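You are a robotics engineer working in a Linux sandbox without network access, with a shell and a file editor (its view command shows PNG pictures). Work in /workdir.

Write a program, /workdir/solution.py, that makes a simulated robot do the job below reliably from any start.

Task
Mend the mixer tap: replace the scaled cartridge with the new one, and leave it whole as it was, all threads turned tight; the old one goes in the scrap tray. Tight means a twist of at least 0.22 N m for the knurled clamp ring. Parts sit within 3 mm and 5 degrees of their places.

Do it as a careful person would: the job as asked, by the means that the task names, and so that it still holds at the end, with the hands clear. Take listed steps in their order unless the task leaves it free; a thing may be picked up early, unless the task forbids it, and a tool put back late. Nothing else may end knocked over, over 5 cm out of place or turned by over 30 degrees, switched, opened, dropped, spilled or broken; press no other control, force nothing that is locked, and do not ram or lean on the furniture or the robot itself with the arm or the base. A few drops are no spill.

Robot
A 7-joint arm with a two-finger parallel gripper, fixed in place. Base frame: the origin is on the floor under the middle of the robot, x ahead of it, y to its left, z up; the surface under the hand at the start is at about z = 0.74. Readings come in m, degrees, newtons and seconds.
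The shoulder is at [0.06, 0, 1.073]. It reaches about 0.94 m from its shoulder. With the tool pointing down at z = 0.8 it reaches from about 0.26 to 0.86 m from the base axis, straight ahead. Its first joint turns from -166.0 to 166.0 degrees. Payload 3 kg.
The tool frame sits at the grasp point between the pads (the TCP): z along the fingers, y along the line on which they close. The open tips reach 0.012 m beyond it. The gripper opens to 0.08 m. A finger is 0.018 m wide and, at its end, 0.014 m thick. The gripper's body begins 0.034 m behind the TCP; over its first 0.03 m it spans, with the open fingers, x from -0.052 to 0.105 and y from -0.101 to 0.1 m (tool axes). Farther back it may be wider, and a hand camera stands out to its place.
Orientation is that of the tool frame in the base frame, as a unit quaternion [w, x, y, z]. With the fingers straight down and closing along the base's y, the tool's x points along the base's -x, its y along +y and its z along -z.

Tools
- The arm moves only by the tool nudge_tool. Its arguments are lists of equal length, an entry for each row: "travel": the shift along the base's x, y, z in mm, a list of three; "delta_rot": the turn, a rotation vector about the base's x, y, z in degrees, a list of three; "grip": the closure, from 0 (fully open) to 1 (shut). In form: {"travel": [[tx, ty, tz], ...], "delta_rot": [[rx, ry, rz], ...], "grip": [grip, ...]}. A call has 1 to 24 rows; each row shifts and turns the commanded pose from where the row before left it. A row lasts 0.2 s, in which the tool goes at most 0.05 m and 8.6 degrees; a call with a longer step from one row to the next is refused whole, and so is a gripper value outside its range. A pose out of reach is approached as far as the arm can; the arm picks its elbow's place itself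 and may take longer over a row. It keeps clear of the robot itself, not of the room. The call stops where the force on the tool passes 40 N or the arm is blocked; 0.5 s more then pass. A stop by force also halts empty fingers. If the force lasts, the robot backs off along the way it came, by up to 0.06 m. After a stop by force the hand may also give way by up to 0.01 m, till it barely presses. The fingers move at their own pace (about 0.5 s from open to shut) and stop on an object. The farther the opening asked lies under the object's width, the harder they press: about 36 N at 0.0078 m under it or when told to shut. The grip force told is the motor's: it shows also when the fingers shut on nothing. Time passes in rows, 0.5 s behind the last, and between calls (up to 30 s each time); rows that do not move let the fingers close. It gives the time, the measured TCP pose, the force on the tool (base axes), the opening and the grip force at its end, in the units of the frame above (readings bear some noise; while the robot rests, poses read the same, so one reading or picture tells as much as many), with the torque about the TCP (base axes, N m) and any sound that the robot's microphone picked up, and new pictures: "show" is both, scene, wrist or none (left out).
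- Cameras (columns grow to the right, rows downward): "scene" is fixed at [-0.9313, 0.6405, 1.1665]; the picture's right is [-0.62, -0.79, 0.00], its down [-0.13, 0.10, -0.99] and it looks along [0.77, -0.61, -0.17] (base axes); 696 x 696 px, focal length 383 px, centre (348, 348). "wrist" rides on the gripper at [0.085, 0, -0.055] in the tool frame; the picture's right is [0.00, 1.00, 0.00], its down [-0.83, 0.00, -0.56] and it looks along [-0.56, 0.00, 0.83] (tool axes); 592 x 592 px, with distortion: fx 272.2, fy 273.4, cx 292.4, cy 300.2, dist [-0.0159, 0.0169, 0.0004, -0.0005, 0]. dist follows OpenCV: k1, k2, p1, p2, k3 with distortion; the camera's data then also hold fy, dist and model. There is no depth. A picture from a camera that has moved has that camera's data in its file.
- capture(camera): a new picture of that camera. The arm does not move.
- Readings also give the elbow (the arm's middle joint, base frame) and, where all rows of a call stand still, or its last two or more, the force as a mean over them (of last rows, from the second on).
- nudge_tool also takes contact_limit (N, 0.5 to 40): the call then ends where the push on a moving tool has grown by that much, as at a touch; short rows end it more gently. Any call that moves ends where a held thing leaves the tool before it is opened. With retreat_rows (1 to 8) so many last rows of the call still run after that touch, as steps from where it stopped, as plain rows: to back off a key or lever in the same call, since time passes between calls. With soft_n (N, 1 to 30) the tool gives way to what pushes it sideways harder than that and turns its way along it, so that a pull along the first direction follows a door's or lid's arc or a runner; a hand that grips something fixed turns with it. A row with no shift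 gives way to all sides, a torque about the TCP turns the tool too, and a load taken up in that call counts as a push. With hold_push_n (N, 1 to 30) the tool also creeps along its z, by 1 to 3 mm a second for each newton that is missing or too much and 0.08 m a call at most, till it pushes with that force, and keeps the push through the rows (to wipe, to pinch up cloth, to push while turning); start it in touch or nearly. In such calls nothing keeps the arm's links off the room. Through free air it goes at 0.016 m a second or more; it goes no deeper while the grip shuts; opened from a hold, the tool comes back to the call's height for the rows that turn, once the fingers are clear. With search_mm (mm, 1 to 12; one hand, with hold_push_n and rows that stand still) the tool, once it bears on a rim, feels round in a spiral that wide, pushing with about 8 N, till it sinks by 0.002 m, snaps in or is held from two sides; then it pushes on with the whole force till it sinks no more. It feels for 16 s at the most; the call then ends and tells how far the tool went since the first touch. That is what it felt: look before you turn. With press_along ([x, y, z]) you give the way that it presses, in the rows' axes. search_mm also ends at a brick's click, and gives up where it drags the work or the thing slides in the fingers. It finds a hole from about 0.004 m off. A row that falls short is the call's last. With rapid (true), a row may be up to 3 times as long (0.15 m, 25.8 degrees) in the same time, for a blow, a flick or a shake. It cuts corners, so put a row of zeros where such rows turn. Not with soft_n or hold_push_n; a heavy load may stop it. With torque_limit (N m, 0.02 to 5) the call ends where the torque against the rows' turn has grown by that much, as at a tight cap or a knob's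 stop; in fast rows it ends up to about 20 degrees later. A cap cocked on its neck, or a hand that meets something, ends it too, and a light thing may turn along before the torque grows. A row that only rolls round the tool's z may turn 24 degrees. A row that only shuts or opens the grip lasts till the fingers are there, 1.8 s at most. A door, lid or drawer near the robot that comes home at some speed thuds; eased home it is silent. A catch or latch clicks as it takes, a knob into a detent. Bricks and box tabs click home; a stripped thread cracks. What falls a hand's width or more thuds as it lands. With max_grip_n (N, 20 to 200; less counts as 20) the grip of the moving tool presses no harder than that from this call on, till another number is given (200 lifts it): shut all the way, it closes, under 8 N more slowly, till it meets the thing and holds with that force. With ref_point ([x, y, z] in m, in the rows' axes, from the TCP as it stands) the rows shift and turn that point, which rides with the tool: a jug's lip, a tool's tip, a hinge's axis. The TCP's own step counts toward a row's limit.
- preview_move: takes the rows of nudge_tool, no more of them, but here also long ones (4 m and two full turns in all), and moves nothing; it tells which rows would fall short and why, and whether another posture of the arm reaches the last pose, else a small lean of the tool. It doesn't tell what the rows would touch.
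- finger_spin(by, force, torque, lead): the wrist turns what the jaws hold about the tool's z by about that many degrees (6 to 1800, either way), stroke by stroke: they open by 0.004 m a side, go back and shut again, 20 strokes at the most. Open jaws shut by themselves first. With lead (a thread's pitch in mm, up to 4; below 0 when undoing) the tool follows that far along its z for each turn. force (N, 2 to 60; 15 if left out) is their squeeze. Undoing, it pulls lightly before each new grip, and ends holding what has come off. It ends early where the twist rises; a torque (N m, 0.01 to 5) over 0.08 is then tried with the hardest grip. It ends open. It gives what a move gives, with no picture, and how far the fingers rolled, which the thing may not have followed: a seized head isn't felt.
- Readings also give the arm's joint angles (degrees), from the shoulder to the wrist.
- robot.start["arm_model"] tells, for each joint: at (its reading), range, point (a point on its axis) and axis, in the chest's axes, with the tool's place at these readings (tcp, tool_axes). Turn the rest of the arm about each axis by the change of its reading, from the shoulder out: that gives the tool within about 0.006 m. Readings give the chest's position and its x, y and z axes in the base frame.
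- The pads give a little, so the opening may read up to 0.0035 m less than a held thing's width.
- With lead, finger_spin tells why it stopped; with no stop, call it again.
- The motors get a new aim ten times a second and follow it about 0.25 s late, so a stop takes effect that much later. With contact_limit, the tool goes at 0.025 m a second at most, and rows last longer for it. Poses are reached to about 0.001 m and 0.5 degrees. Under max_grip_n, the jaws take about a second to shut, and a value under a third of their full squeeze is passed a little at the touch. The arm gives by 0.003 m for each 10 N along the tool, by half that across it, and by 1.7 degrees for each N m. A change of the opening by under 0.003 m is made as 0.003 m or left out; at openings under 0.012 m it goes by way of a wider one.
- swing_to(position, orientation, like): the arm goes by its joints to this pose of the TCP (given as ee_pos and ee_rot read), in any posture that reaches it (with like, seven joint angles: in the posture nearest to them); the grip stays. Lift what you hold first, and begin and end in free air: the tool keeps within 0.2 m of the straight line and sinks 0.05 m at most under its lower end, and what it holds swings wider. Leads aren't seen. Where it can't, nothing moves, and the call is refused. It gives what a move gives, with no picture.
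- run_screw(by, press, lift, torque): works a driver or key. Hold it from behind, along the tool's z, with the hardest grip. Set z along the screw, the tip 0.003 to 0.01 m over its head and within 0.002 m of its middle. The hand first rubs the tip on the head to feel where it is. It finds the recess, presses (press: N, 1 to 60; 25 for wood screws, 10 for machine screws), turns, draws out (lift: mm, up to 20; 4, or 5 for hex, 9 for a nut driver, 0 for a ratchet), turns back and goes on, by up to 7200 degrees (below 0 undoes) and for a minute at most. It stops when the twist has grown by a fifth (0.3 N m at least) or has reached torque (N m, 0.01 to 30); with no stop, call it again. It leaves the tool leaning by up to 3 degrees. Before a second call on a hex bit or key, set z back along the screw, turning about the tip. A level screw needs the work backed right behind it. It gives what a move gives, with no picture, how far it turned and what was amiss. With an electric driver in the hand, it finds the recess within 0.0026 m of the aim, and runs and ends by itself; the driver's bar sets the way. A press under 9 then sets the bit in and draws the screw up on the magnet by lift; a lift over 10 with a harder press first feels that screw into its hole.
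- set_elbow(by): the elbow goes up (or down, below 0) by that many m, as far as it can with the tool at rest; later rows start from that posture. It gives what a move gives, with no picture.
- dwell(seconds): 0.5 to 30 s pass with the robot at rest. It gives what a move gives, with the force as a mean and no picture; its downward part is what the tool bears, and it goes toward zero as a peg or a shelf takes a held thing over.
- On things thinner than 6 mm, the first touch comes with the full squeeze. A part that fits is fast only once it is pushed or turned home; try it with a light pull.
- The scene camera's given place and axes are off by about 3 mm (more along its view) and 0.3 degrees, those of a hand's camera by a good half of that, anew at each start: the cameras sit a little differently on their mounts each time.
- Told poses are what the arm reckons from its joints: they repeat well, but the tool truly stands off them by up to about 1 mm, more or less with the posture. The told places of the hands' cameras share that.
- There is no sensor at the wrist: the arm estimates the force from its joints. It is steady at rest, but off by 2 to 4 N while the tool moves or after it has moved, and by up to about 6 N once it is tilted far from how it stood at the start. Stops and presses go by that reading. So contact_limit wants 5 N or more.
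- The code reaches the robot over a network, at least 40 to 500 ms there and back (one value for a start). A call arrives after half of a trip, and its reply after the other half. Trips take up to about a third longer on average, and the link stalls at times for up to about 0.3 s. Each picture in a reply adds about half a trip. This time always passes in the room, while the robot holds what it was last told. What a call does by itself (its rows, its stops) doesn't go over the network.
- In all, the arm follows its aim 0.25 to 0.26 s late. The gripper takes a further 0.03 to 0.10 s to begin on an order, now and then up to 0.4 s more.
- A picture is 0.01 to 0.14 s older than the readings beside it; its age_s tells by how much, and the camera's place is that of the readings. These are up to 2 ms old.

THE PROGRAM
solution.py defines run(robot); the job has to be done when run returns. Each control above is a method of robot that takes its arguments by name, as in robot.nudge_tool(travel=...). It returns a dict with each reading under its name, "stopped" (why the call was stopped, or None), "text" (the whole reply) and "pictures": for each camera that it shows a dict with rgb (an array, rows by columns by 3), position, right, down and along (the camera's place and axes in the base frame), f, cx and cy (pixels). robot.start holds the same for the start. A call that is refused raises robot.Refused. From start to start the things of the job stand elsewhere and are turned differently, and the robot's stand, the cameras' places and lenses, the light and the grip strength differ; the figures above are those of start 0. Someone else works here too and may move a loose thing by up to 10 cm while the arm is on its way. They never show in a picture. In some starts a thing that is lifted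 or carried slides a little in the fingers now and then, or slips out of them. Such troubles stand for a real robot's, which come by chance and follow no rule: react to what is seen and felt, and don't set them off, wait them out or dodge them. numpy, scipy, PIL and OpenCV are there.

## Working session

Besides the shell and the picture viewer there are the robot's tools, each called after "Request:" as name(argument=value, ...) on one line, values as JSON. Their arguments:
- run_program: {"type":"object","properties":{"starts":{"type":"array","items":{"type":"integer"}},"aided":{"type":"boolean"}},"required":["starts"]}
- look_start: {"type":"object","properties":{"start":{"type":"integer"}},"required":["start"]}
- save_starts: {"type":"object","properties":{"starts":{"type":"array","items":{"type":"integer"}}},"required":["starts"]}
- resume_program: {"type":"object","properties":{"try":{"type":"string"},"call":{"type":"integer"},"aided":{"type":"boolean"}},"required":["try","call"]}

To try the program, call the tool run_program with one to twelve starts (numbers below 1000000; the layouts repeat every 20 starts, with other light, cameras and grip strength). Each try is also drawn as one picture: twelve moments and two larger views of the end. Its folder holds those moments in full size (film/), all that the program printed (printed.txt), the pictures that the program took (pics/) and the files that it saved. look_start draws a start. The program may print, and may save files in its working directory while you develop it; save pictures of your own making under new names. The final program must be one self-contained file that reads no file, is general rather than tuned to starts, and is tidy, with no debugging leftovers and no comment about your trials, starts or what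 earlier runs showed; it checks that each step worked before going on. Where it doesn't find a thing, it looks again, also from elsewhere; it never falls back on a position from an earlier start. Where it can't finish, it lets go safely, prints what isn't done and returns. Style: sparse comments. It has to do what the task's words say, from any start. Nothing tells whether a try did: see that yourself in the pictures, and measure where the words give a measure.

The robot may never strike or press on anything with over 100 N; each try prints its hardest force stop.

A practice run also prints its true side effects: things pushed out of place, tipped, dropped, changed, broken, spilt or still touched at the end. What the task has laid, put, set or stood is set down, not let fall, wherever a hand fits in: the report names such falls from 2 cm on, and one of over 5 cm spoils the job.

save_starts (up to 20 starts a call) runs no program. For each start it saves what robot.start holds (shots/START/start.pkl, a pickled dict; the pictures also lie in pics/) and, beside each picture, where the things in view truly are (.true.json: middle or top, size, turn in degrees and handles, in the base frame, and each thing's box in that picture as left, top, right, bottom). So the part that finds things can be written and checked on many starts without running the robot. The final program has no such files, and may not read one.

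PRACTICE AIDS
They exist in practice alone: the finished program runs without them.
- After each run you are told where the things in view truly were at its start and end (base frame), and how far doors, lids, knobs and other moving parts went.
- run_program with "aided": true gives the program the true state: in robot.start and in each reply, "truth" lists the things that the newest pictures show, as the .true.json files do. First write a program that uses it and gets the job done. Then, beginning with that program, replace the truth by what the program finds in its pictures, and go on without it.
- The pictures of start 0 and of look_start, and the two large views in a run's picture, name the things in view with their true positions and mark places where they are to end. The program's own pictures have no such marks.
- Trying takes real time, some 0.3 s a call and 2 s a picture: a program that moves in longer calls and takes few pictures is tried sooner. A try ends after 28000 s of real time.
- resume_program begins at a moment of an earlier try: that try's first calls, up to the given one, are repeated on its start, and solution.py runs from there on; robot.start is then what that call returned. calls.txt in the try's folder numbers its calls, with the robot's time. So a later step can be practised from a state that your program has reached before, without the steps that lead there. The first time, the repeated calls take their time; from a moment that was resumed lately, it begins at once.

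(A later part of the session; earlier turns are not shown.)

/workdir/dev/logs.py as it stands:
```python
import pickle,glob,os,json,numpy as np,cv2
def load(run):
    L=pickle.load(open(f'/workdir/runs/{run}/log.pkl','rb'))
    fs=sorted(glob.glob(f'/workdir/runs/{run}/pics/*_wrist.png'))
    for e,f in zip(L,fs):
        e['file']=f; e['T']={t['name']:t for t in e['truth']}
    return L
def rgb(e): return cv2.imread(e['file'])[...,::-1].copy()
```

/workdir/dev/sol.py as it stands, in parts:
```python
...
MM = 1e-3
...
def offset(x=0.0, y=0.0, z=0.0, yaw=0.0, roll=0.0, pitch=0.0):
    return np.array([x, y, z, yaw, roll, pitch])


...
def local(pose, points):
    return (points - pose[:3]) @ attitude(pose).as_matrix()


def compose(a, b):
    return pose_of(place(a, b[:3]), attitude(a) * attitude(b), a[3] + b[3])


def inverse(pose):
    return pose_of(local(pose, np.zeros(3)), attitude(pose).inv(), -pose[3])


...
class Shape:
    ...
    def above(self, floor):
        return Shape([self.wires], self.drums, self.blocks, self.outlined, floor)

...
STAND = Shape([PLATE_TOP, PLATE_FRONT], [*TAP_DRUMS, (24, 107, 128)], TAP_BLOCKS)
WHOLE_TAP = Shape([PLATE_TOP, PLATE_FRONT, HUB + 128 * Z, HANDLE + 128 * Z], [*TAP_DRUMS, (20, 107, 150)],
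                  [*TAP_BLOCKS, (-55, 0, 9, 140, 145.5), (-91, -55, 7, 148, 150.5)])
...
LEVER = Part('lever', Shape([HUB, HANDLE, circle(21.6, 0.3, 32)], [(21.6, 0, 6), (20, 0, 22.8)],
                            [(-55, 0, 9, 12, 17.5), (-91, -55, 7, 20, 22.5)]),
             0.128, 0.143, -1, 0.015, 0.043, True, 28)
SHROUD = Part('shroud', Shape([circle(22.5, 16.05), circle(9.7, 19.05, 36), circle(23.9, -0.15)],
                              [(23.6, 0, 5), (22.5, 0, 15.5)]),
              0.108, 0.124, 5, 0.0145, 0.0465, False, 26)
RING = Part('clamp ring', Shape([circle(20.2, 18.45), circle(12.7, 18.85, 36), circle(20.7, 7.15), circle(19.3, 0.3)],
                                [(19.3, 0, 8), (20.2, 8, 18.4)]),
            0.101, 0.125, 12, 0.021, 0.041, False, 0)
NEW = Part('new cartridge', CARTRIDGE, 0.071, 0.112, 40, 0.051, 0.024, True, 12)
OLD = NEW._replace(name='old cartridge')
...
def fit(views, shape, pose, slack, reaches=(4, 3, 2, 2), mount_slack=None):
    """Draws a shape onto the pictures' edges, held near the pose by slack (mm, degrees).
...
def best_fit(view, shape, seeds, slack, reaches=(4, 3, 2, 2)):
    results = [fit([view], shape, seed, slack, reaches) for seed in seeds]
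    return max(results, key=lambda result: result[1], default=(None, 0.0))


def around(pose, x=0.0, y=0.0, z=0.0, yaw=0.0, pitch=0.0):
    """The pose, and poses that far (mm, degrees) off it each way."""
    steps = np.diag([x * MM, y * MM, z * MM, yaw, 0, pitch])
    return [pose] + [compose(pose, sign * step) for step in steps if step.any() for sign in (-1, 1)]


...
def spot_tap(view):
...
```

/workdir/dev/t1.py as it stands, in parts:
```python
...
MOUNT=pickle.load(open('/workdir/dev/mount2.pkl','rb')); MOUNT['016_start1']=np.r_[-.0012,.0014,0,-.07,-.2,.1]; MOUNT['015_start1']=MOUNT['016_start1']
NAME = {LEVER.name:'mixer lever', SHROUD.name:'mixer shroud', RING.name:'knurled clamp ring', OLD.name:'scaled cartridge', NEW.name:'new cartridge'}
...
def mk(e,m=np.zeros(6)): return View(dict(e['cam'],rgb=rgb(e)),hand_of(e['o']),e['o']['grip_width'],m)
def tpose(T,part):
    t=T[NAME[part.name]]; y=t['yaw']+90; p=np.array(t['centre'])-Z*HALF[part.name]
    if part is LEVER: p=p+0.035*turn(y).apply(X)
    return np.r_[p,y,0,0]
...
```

```bash
cd /workdir/dev; cat > t8.py <<'E'
from t1 import *
P=dict(lever=LEVER,shroud=SHROUD,ring=RING,new=NEW,old=OLD)
for run in list(MOUNT)[:4]:
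    L=load(run); T={}
    v=mk(L[1]); p=spot_tap(v); vs=[mk(e) for e in L[4:9]]
    tap,s=fit(vs,WHOLE_TAP,p,(3,3,1,2,0,0),(8,6,4,3,2,2),np.array([2*MM]*3+[.25]*3)); m=vs[0].mount; tap0=tap
    for i,e in enumerate(L):
        T.update({k:t for k,t in e['T'].items() if 'centre' in t})
        k=e['tag'].split()
        if k[0] in('on','fitted','unscrew','screw'):
            part=P[k[-1]] if len(k)>1 else RING; v=mk(e,m); tp=tpose(T,part)
            tap,ss=best_fit(v,STAND,around(tap,3,3,0,3),(2,2,0,2,0,0))
            seat=compose(tap,offset(z=part.seat))
            shape=part.shape.above(part.sunk)
            seeds=[compose(seat,offset(z=z*MM)) for z in (0,2,4,7)]
            out=[]
            for sl in ((0.4,0.4,2,3*part.keyed,0.3,0.3),(1,1,2,3*part.keyed,2,2)):
                q,s=best_fit(v,shape,seeds,sl); h=compose(inverse(seat),q)
                out.append('sup %.2f %s'%(s,np.r_[h[:3]*1000,h[3:]].round(1)))
            print(run[4:],i,e['tag'].ljust(14),'stand %.2f'%ss,np.r_[local(tap0,tap[:3])[:2]*1000,tap[3]-tap0[3]].round(1),'true dz %.1f tilt %d'%((tp[2]-.74-part.seat)*1000,T[NAME[part.name]]['tilt']),*out)
E
python3 t8.py | sort -k3,4 -s | cut -c1-190
```

```text
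start5 82 fitted lever   stand 0.84 [ 1.1  0.5 -0.2] true dz 0.0 tilt 0 sup 0.82 [-0.1 -0.   0.   0.4  0.  -0. ] sup 0.83 [ 0.  -0.   0.   0.4 -0.  -0.2]
start9 83 fitted lever   stand 0.80 [ 1.4 -1.3 -3.3] true dz 0.0 tilt 0 sup 0.59 [-0.   0.1  0.2  0.3 -0.2 -0.1] sup 0.61 [-0.1 -0.2  0.3  0.2 -0.9 -0.1]
start12 81 fitted lever   stand 0.84 [-0.1  0.3 -0.2] true dz 0.0 tilt 0 sup 0.76 [ 0.5 -0.1  0.3  0.8 -0.   0.1] sup 0.74 [ 0.7 -0.2  0.1  0.4 -0.4 -0.1]
start3 43 fitted new     stand 0.90 [ 0.3  0.2 -0.1] true dz -0.0 tilt 0 sup 0.66 [ 0.  -0.2 -0.1  0.8  0.1  0. ] sup 0.65 [ 0.  -0.1 -0.2  0.7  0.2  0.1]
start5 43 fitted new     stand 0.87 [-0.2  0.4  0. ] true dz -0.0 tilt 0 sup 0.69 [ 0.   0.1 -0.1  1.6 -0.   0.1] sup 0.70 [-0.1  0.1 -0.7  2.  -0.   0.8]
start9 43 fitted new     stand 0.85 [ 0.5 -0.1 -0.6] true dz -0.0 tilt 0 sup 0.62 [-0.1  0.2 -0.4  0.4 -0.1 -0. ] sup 0.63 [-0.4  0.  -0.4  0.6 -0.3  0.4]
start12 43 fitted new     stand 0.87 [-0.   0.1 -0.1] true dz -0.0 tilt 0 sup 0.66 [ 0.  -0.2  0.4 -1.   0.1  0.1] sup 0.66 [-0.1  0.3 -0.3 -0.9  0.5  0.9]
start3 59 fitted ring    stand 0.91 [ 1.1 -0.6 -1.4] true dz 0.5 tilt 0 sup 0.79 [ 0.2 -0.  -0.   0.   0.   0.1] sup 0.80 [ 0.3  0.  -0.1  0.   0.2  0.4]
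start5 59 fitted ring    stand 0.89 [ 0.7  0.5 -0.3] true dz 0.5 tilt 0 sup 0.82 [ 0.4 -0.1 -0.1  0.   0.1  0.2] sup 0.83 [ 0.1  0.  -0.1  0.   0.5  0.7]
start9 60 fitted ring    stand 0.87 [ 1.4 -1.6 -3.3] true dz -0.5 tilt 0 sup 0.76 [ 0.3 -0.  -0.4  0.   0.1  0.2] sup 0.78 [ 0.1  0.1 -0.4  0.   0.5  0.8]
start12 58 fitted ring    stand 0.88 [ 0.1  0.2 -0.1] true dz 1.5 tilt 0 sup 0.72 [ 0.5 -0.   1.1  0.   0.   0.3] sup 0.78 [0.2 0.1 0.9 0.  0.2 1.6]
start5 71 fitted shroud  stand 0.87 [ 0.8  0.6 -0.1] true dz 0.5 tilt 0 sup 0.73 [-0.2 -0.1  0.2  0.   0.  -0.2] sup 0.74 [ 0.1 -0.2  0.   0.  -0.1 -0.7]
start9 72 fitted shroud  stand 0.86 [ 1.4 -1.5 -3.3] true dz 1.5 tilt 0 sup 0.77 [ 0.  -0.1  1.2  0.  -0.1 -0.1] sup 0.78 [ 0.5 -0.2  0.9  0.  -0.5 -0.6]
start12 70 fitted shroud  stand 0.88 [ 0.2  0.2 -0.2] true dz 0.5 tilt 0 sup 0.78 [ 0.1 -0.1  0.3  0.   0.  -0.1] sup 0.80 [ 0.7 -0.1 -0.1  0.   0.  -0.7]
start3 9 on tap lever   stand 0.82 [ 0.  -0.1 -0.1] true dz 0.0 tilt 0 sup 0.85 [ 0.  -0.1  0.2  0.1 -0.  -0.1] sup 0.85 [ 0.1 -0.2  0.2  0.1 -0.3 -0.2]
start3 14 on tap shroud  stand 0.88 [ 0.8 -0.  -0.1] true dz 0.5 tilt 0 sup 0.74 [-0.4 -0.3  0.7  0.   0.  -0.2] sup 0.76 [-0.3 -0.3  0.8  0.  -0.1 -0.8]
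start3 19 on tap ring    stand 0.84 [ 0.3 -0.4 -0.2] true dz -0.5 tilt 0 sup 0.78 [ 0.   0.1  0.3  0.  -0.   0. ] sup 0.78 [ 0.3  0.2  0.   0.  -0.1  0.1]
start3 28 on tap old     stand 0.88 [ 0.1 -0.1 -0.2] true dz -0.0 tilt 0 sup 0.62 [ 0.  -0.1  0.2  1.5  0.   0. ] sup 0.64 [-0.2 -0.3 -0.4  0.7 -0.1  0.8]
start5 9 on tap lever   stand 0.86 [-0.2 -0.  -0.1] true dz 0.0 tilt 0 sup 0.82 [ 0.2 -0.  -0.3  0.2 -0.   0. ] sup 0.82 [ 0.2 -0.1 -0.3  0.2 -0.2 -0.1]
start5 14 on tap shroud  stand 0.88 [ 0.1  0.  -0. ] true dz 0.5 tilt 0 sup 0.71 [-0.2 -0.1  0.   0.   0.  -0.1] sup 0.72 [-0.2 -0.2  0.1  0.  -0.2 -0.4]
start5 19 on tap ring    stand 0.86 [-0.1  0.2 -0.1] true dz -0.5 tilt 0 sup 0.74 [ 0.1 -0.  -0.3  0.   0.1  0.1] sup 0.78 [-0.5  0.2  0.   0.   0.8  1.4]
start5 28 on tap old     stand 0.89 [ 0.   0.3 -0.1] true dz -0.0 tilt 0 sup 0.67 [-0.  -0.2 -0.2  0.3  0.1  0. ] sup 0.68 [-0.4 -0.3 -0.3  0.3 -0.   0.5]
start9 9 on tap lever   stand 0.83 [-0.  -0.2  0. ] true dz 0.0 tilt 0 sup 0.76 [-0.   0.1 -0.3  0.  -0.1  0. ] sup 0.77 [-0.  -0.1 -0.3  0.  -0.7  0. ]
start9 14 on tap shroud  stand 0.87 [-0.3 -0.2 -0. ] true dz 0.5 tilt 0 sup 0.75 [-0.  -0.1 -0.2  0.  -0.1 -0.1] sup 0.76 [ 0.3 -0.2 -0.3  0.  -0.5 -0.6]
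start9 19 on tap ring    stand 0.89 [ 0.   0.1 -0. ] true dz -0.5 tilt 0 sup 0.70 [ 0.2  0.1 -0.4  0.   0.   0.1] sup 0.72 [ 0.2  0.1 -0.5  0.  -0.1  0.9]
start9 28 on tap old     stand 0.88 [ 0.3 -0.4 -0.5] true dz -0.0 tilt 0 sup 0.57 [-0.1 -0.1 -0.4 -1.  -0.   0. ] sup 0.60 [-0.6 -0.4 -0.5 -1.3 -0.4  0.8]
start12 9 on tap lever   stand 0.80 [-0.5  0.3 -0.2] true dz 0.0 tilt 0 sup 0.78 [ 0.6 -0.   0.3  0.2 -0.   0.2] sup 0.79 [ 0.5 -0.1  0.3  0.3 -0.2  0.3]
start12 14 on tap shroud  stand 0.88 [-0.6 -0.  -0.2] true dz 0.5 tilt 0 sup 0.80 [ 0.1 -0.2  0.4  0.  -0.  -0.1] sup 0.81 [ 0.4 -0.2  0.2  0.  -0.1 -0.4]
start12 19 on tap ring    stand 0.86 [-0.1  0.2 -0.1] true dz -0.5 tilt 0 sup 0.69 [-0.1  0.   0.2  0.   0.   0. ] sup 0.76 [-0.2  0.1  0.2  0.   0.1  1.7]
start12 28 on tap old     stand 0.88 [-0.3  0.3 -0.1] true dz -0.0 tilt 0 sup 0.61 [ 0.1 -0.3  0.3 -0.9  0.2  0.1] sup 0.63 [-0.1 -0.3 -0.2 -1.1  0.2  0.9]
start3 54 screw          stand 0.80 [ 0.5 -0.7 -0.2] true dz 3.5 tilt 0 sup 0.62 [-0.1 -0.1  3.8  0.   0.  -0.2] sup 0.66 [ 0.  -0.   3.7  0.  -0.7  1. ]
start3 55 screw          stand 0.84 [ 0.7 -0.7 -0.1] true dz 2.5 tilt 0 sup 0.61 [ 0.1  0.2  2.4  0.  -0.2  0.1] sup 0.67 [ 0.1  0.1  2.5  0.  -0.7  0.6]
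start3 56 screw          stand 0.80 [ 0.4 -0.6 -0.3] true dz 1.5 tilt 0 sup 0.60 [ 0.2  0.2  1.4  0.  -0.1  0.3] sup 0.63 [ 0.1  0.1  1.5  0.  -0.8  0.8]
start3 57 screw          stand 0.85 [ 1.  -0.7 -0.2] true dz 0.5 tilt 0 sup 0.63 [ 0.1  0.1  0.1  0.  -0.1  0.2] sup 0.68 [-0.  -0.1  0.1  0.  -0.6  0.8]
start3 58 screw          stand 0.91 [-0.5 -0.9 -1.5] true dz 0.5 tilt 0 sup 0.71 [ 0.4  0.3  0.1  0.  -0.   0. ] sup 0.71 [ 0.6  0.2  0.2  0.  -0.1 -0.2]
start5 54 screw          stand 0.90 [0.2 0.2 0. ] true dz 3.5 tilt 0 sup 0.60 [ 0.3  0.3  3.7  0.  -0.3  0.2] sup 0.68 [ 0.4  0.3  3.9  0.  -1.2  0.5]
start5 55 screw          stand 0.89 [ 0.2  0.1 -0.1] true dz 2.5 tilt 0 sup 0.64 [ 0.3  0.3  2.8  0.  -0.3  0.2] sup 0.71 [ 0.3  0.2  2.9  0.  -1.1  0.7]
start5 56 screw          stand 0.89 [ 0.3 -0.1 -0.2] true dz 1.5 tilt 0 sup 0.58 [ 0.1  0.1  1.1  0.  -0.1  0.2] sup 0.62 [-0.  -0.1  1.2  0.  -0.8  0.6]
start5 57 screw          stand 0.90 [ 0.5 -0.1 -0.2] true dz 0.5 tilt 0 sup 0.58 [ 0.1  0.1  0.1  0.  -0.2  0.2] sup 0.65 [-0.1 -0.1 -0.   0.  -0.7  0.8]
start5 58 screw          stand 0.87 [-0.8  0.2 -0.3] true dz 0.5 tilt 0 sup 0.65 [ 0.   0.4 -0.4  0.  -0.  -0.1] sup 0.65 [ 0.2  0.3 -0.3  0.  -0.2 -0.5]
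start9 54 screw          stand 0.77 [ 0.3 -0.1 -0.6] true dz 3.5 tilt 0 sup 0.63 [ 0.3  0.1  3.9  0.  -0.2  0.1] sup 0.65 [ 0.3 -0.   3.9  0.  -0.6  0.2]
start9 55 screw          stand 0.78 [ 0.4 -0.4 -0.7] true dz 2.5 tilt 0 sup 0.64 [ 0.3  0.2  2.7  0.  -0.2  0.1] sup 0.66 [ 0.4  0.2  2.8  0.  -0.5  0. ]
start9 56 screw          stand 0.77 [ 0.4 -0.6 -0.8] true dz 1.5 tilt 0 sup 0.61 [ 0.3  0.1  1.5  0.  -0.2  0.2] sup 0.63 [ 0.3  0.1  1.5  0.  -0.4  0.4]
start9 57 screw          stand 0.78 [-0.1 -1.  -3.5] true dz 1.5 tilt 0 sup 0.61 [ 0.4  0.4  0.5  0.  -0.1  0.2] sup 0.64 [ 0.1  0.6  0.4  0.  -0.2  1.3]
start9 58 screw          stand 0.81 [ 1.4 -1.5 -3.4] true dz 0.5 tilt 0 sup 0.63 [ 0.3  0.1  0.4  0.  -0.2  0.1] sup 0.67 [ 0.3 -0.1  0.4  0.  -0.8  0.3]
start9 59 screw          stand 0.80 [ 1.5 -1.3 -3.1] true dz -0.5 tilt 0 sup 0.63 [ 0.2  0.  -0.4  0.  -0.  -0. ] sup 0.66 [ 0.9  0.2 -0.8  0.  -0.1 -0.3]
start12 54 screw          stand 0.82 [ 0.2  0.6 -0.1] true dz 3.5 tilt 0 sup 0.65 [ 0.3 -0.2  4.1  0.  -0.1  0. ] sup 0.66 [ 0.2 -0.4  4.   0.  -0.5  0. ]
start12 55 screw          stand 0.83 [ 0.2  0.4 -0.1] true dz 2.5 tilt 0 sup 0.63 [ 0.3 -0.2  2.7  0.  -0.1  0.1] sup 0.64 [ 0.1 -0.5  2.5  0.  -0.5  0.3]
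start12 56 screw          stand 0.79 [ 0.5  0.4 -0.1] true dz 1.5 tilt 0 sup 0.58 [ 0.4 -0.2  1.8  0.  -0.1  0.1] sup 0.61 [ 0.2 -0.7  1.6  0.  -0.9  0.2]
start12 57 screw          stand 0.82 [-0.3 -0.1 -0.1] true dz 1.5 tilt 0 sup 0.56 [ 0.3 -0.   1.6  0.   0.  -0. ] sup 0.57 [ 0.8  0.4  1.2  0.  -0.1 -0.6]
start3 20 unscrew        stand 0.86 [-1.1 -0.1 -0.2] true dz 1.5 tilt 0 sup 0.63 [ 0.3  0.3  0.6  0.   0.  -0. ] sup 0.64 [ 0.5  0.2  0.7  0.   0.  -0.3]
start3 21 unscrew        stand 0.89 [-1.1 -0.2 -0.1] true dz 2.5 tilt 0 sup 0.59 [ 0.3  0.3  1.6  0.   0.  -0. ] sup 0.61 [ 0.7  0.2  1.8  0.  -0.  -0.3]
start3 22 unscrew        stand 0.87 [-1.1 -0.2 -0.4] true dz 3.5 tilt 0 sup 0.64 [ 0.3  0.3  2.8  0.  -0.   0. ] sup 0.65 [ 0.7  0.1  3.   0.  -0.1 -0.2]
start3 23 unscrew        stand 0.89 [-0.9 -0.3 -0.3] true dz 4.5 tilt 0 sup 0.66 [ 0.4  0.4  3.8  0.  -0.   0. ] sup 0.66 [ 0.6  0.4  4.   0.  -0.3 -0. ]
start5 20 unscrew        stand 0.87 [-1.3  0.1 -0.2] true dz 1.5 tilt 0 sup 0.63 [-0.   0.2  0.4  0.  -0.1 -0.1] sup 0.64 [ 0.6 -0.1  0.7  0.  -0.3 -0.7]
start5 21 unscrew        stand 0.86 [-1.3  0.2 -0.2] true dz 2.5 tilt 0 sup 0.63 [ 0.1  0.2  1.6  0.  -0.1 -0.1] sup 0.63 [ 0.4  0.1  1.7  0.  -0.2 -0.6]
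start5 22 unscrew        stand 0.85 [-1.2  0.1 -0.2] true dz 3.5 tilt 0 sup 0.65 [ 0.1  0.2  2.6  0.  -0.1 -0.1] sup 0.66 [ 0.6  0.   2.9  0.  -0.2 -0.7]
start5 23 unscrew        stand 0.85 [-1.2  0.2 -0.2] true dz 4.5 tilt 0 sup 0.63 [ 0.1  0.4  3.8  0.  -0.  -0.1] sup 0.65 [ 0.5  0.4  4.   0.  -0.2 -0.5]
start9 20 unscrew        stand 0.78 [-1.1 -0.1 -0.5] true dz 1.5 tilt 0 sup 0.59 [ 0.1  0.3 -0.   0.  -0.1 -0.1] sup 0.62 [ 0.7  0.   0.3  0.  -0.3 -0.8]
start9 21 unscrew        stand 0.78 [-1.1 -0.2 -0.4] true dz 2.5 tilt 0 sup 0.58 [ 0.2  0.2  1.2  0.  -0.  -0.1] sup 0.59 [ 0.5  0.1  1.4  0.  -0.2 -0.7]
start9 22 unscrew        stand 0.80 [-1.  -0.2 -0.3] true dz 3.5 tilt 0 sup 0.63 [ 0.1  0.3  2.4  0.  -0.1 -0.1] sup 0.64 [ 0.5  0.1  2.7  0.  -0.4 -0.7]
start9 23 unscrew        stand 0.74 [-1.2 -0.2 -0.5] true dz 5.5 tilt 0 sup 0.60 [ 0.3  0.5  3.9  0.  -0.1  0. ] sup 0.64 [ 0.7  0.5  4.1  0.  -0.4 -0.2]
start12 20 unscrew        stand 0.81 [ 0.6 -0.2 -0.2] true dz 1.5 tilt 0 sup 0.60 [-0.1 -0.1  0.8  0.   0.   0. ] sup 0.63 [-0.3 -0.5  1.1  0.  -0.7 -1.5]
start12 21 unscrew        stand 0.81 [-0.6 -0.1 -0.3] true dz 2.5 tilt 0 sup 0.58 [-0.2  0.1  1.6  0.  -0.1 -0.3] sup 0.62 [ 0.3 -0.   1.6  0.   0.1  0.7]
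start12 22 unscrew        stand 0.84 [-0.6  0.  -0.2] true dz 3.5 tilt 0 sup 0.63 [ 0.3 -0.1  2.9  0.   0.1  0.2] sup 0.66 [ 0.3 -0.1  3.   0.   0.   0.7]
start12 23 unscrew        stand 0.83 [-0.5  0.1 -0.3] true dz 4.5 tilt 0 sup 0.61 [ 0.3  0.2  4.   0.  -0.   0.2] sup 0.62 [ 0.1  0.3  4.1  0.  -0.4 -1.1]
```

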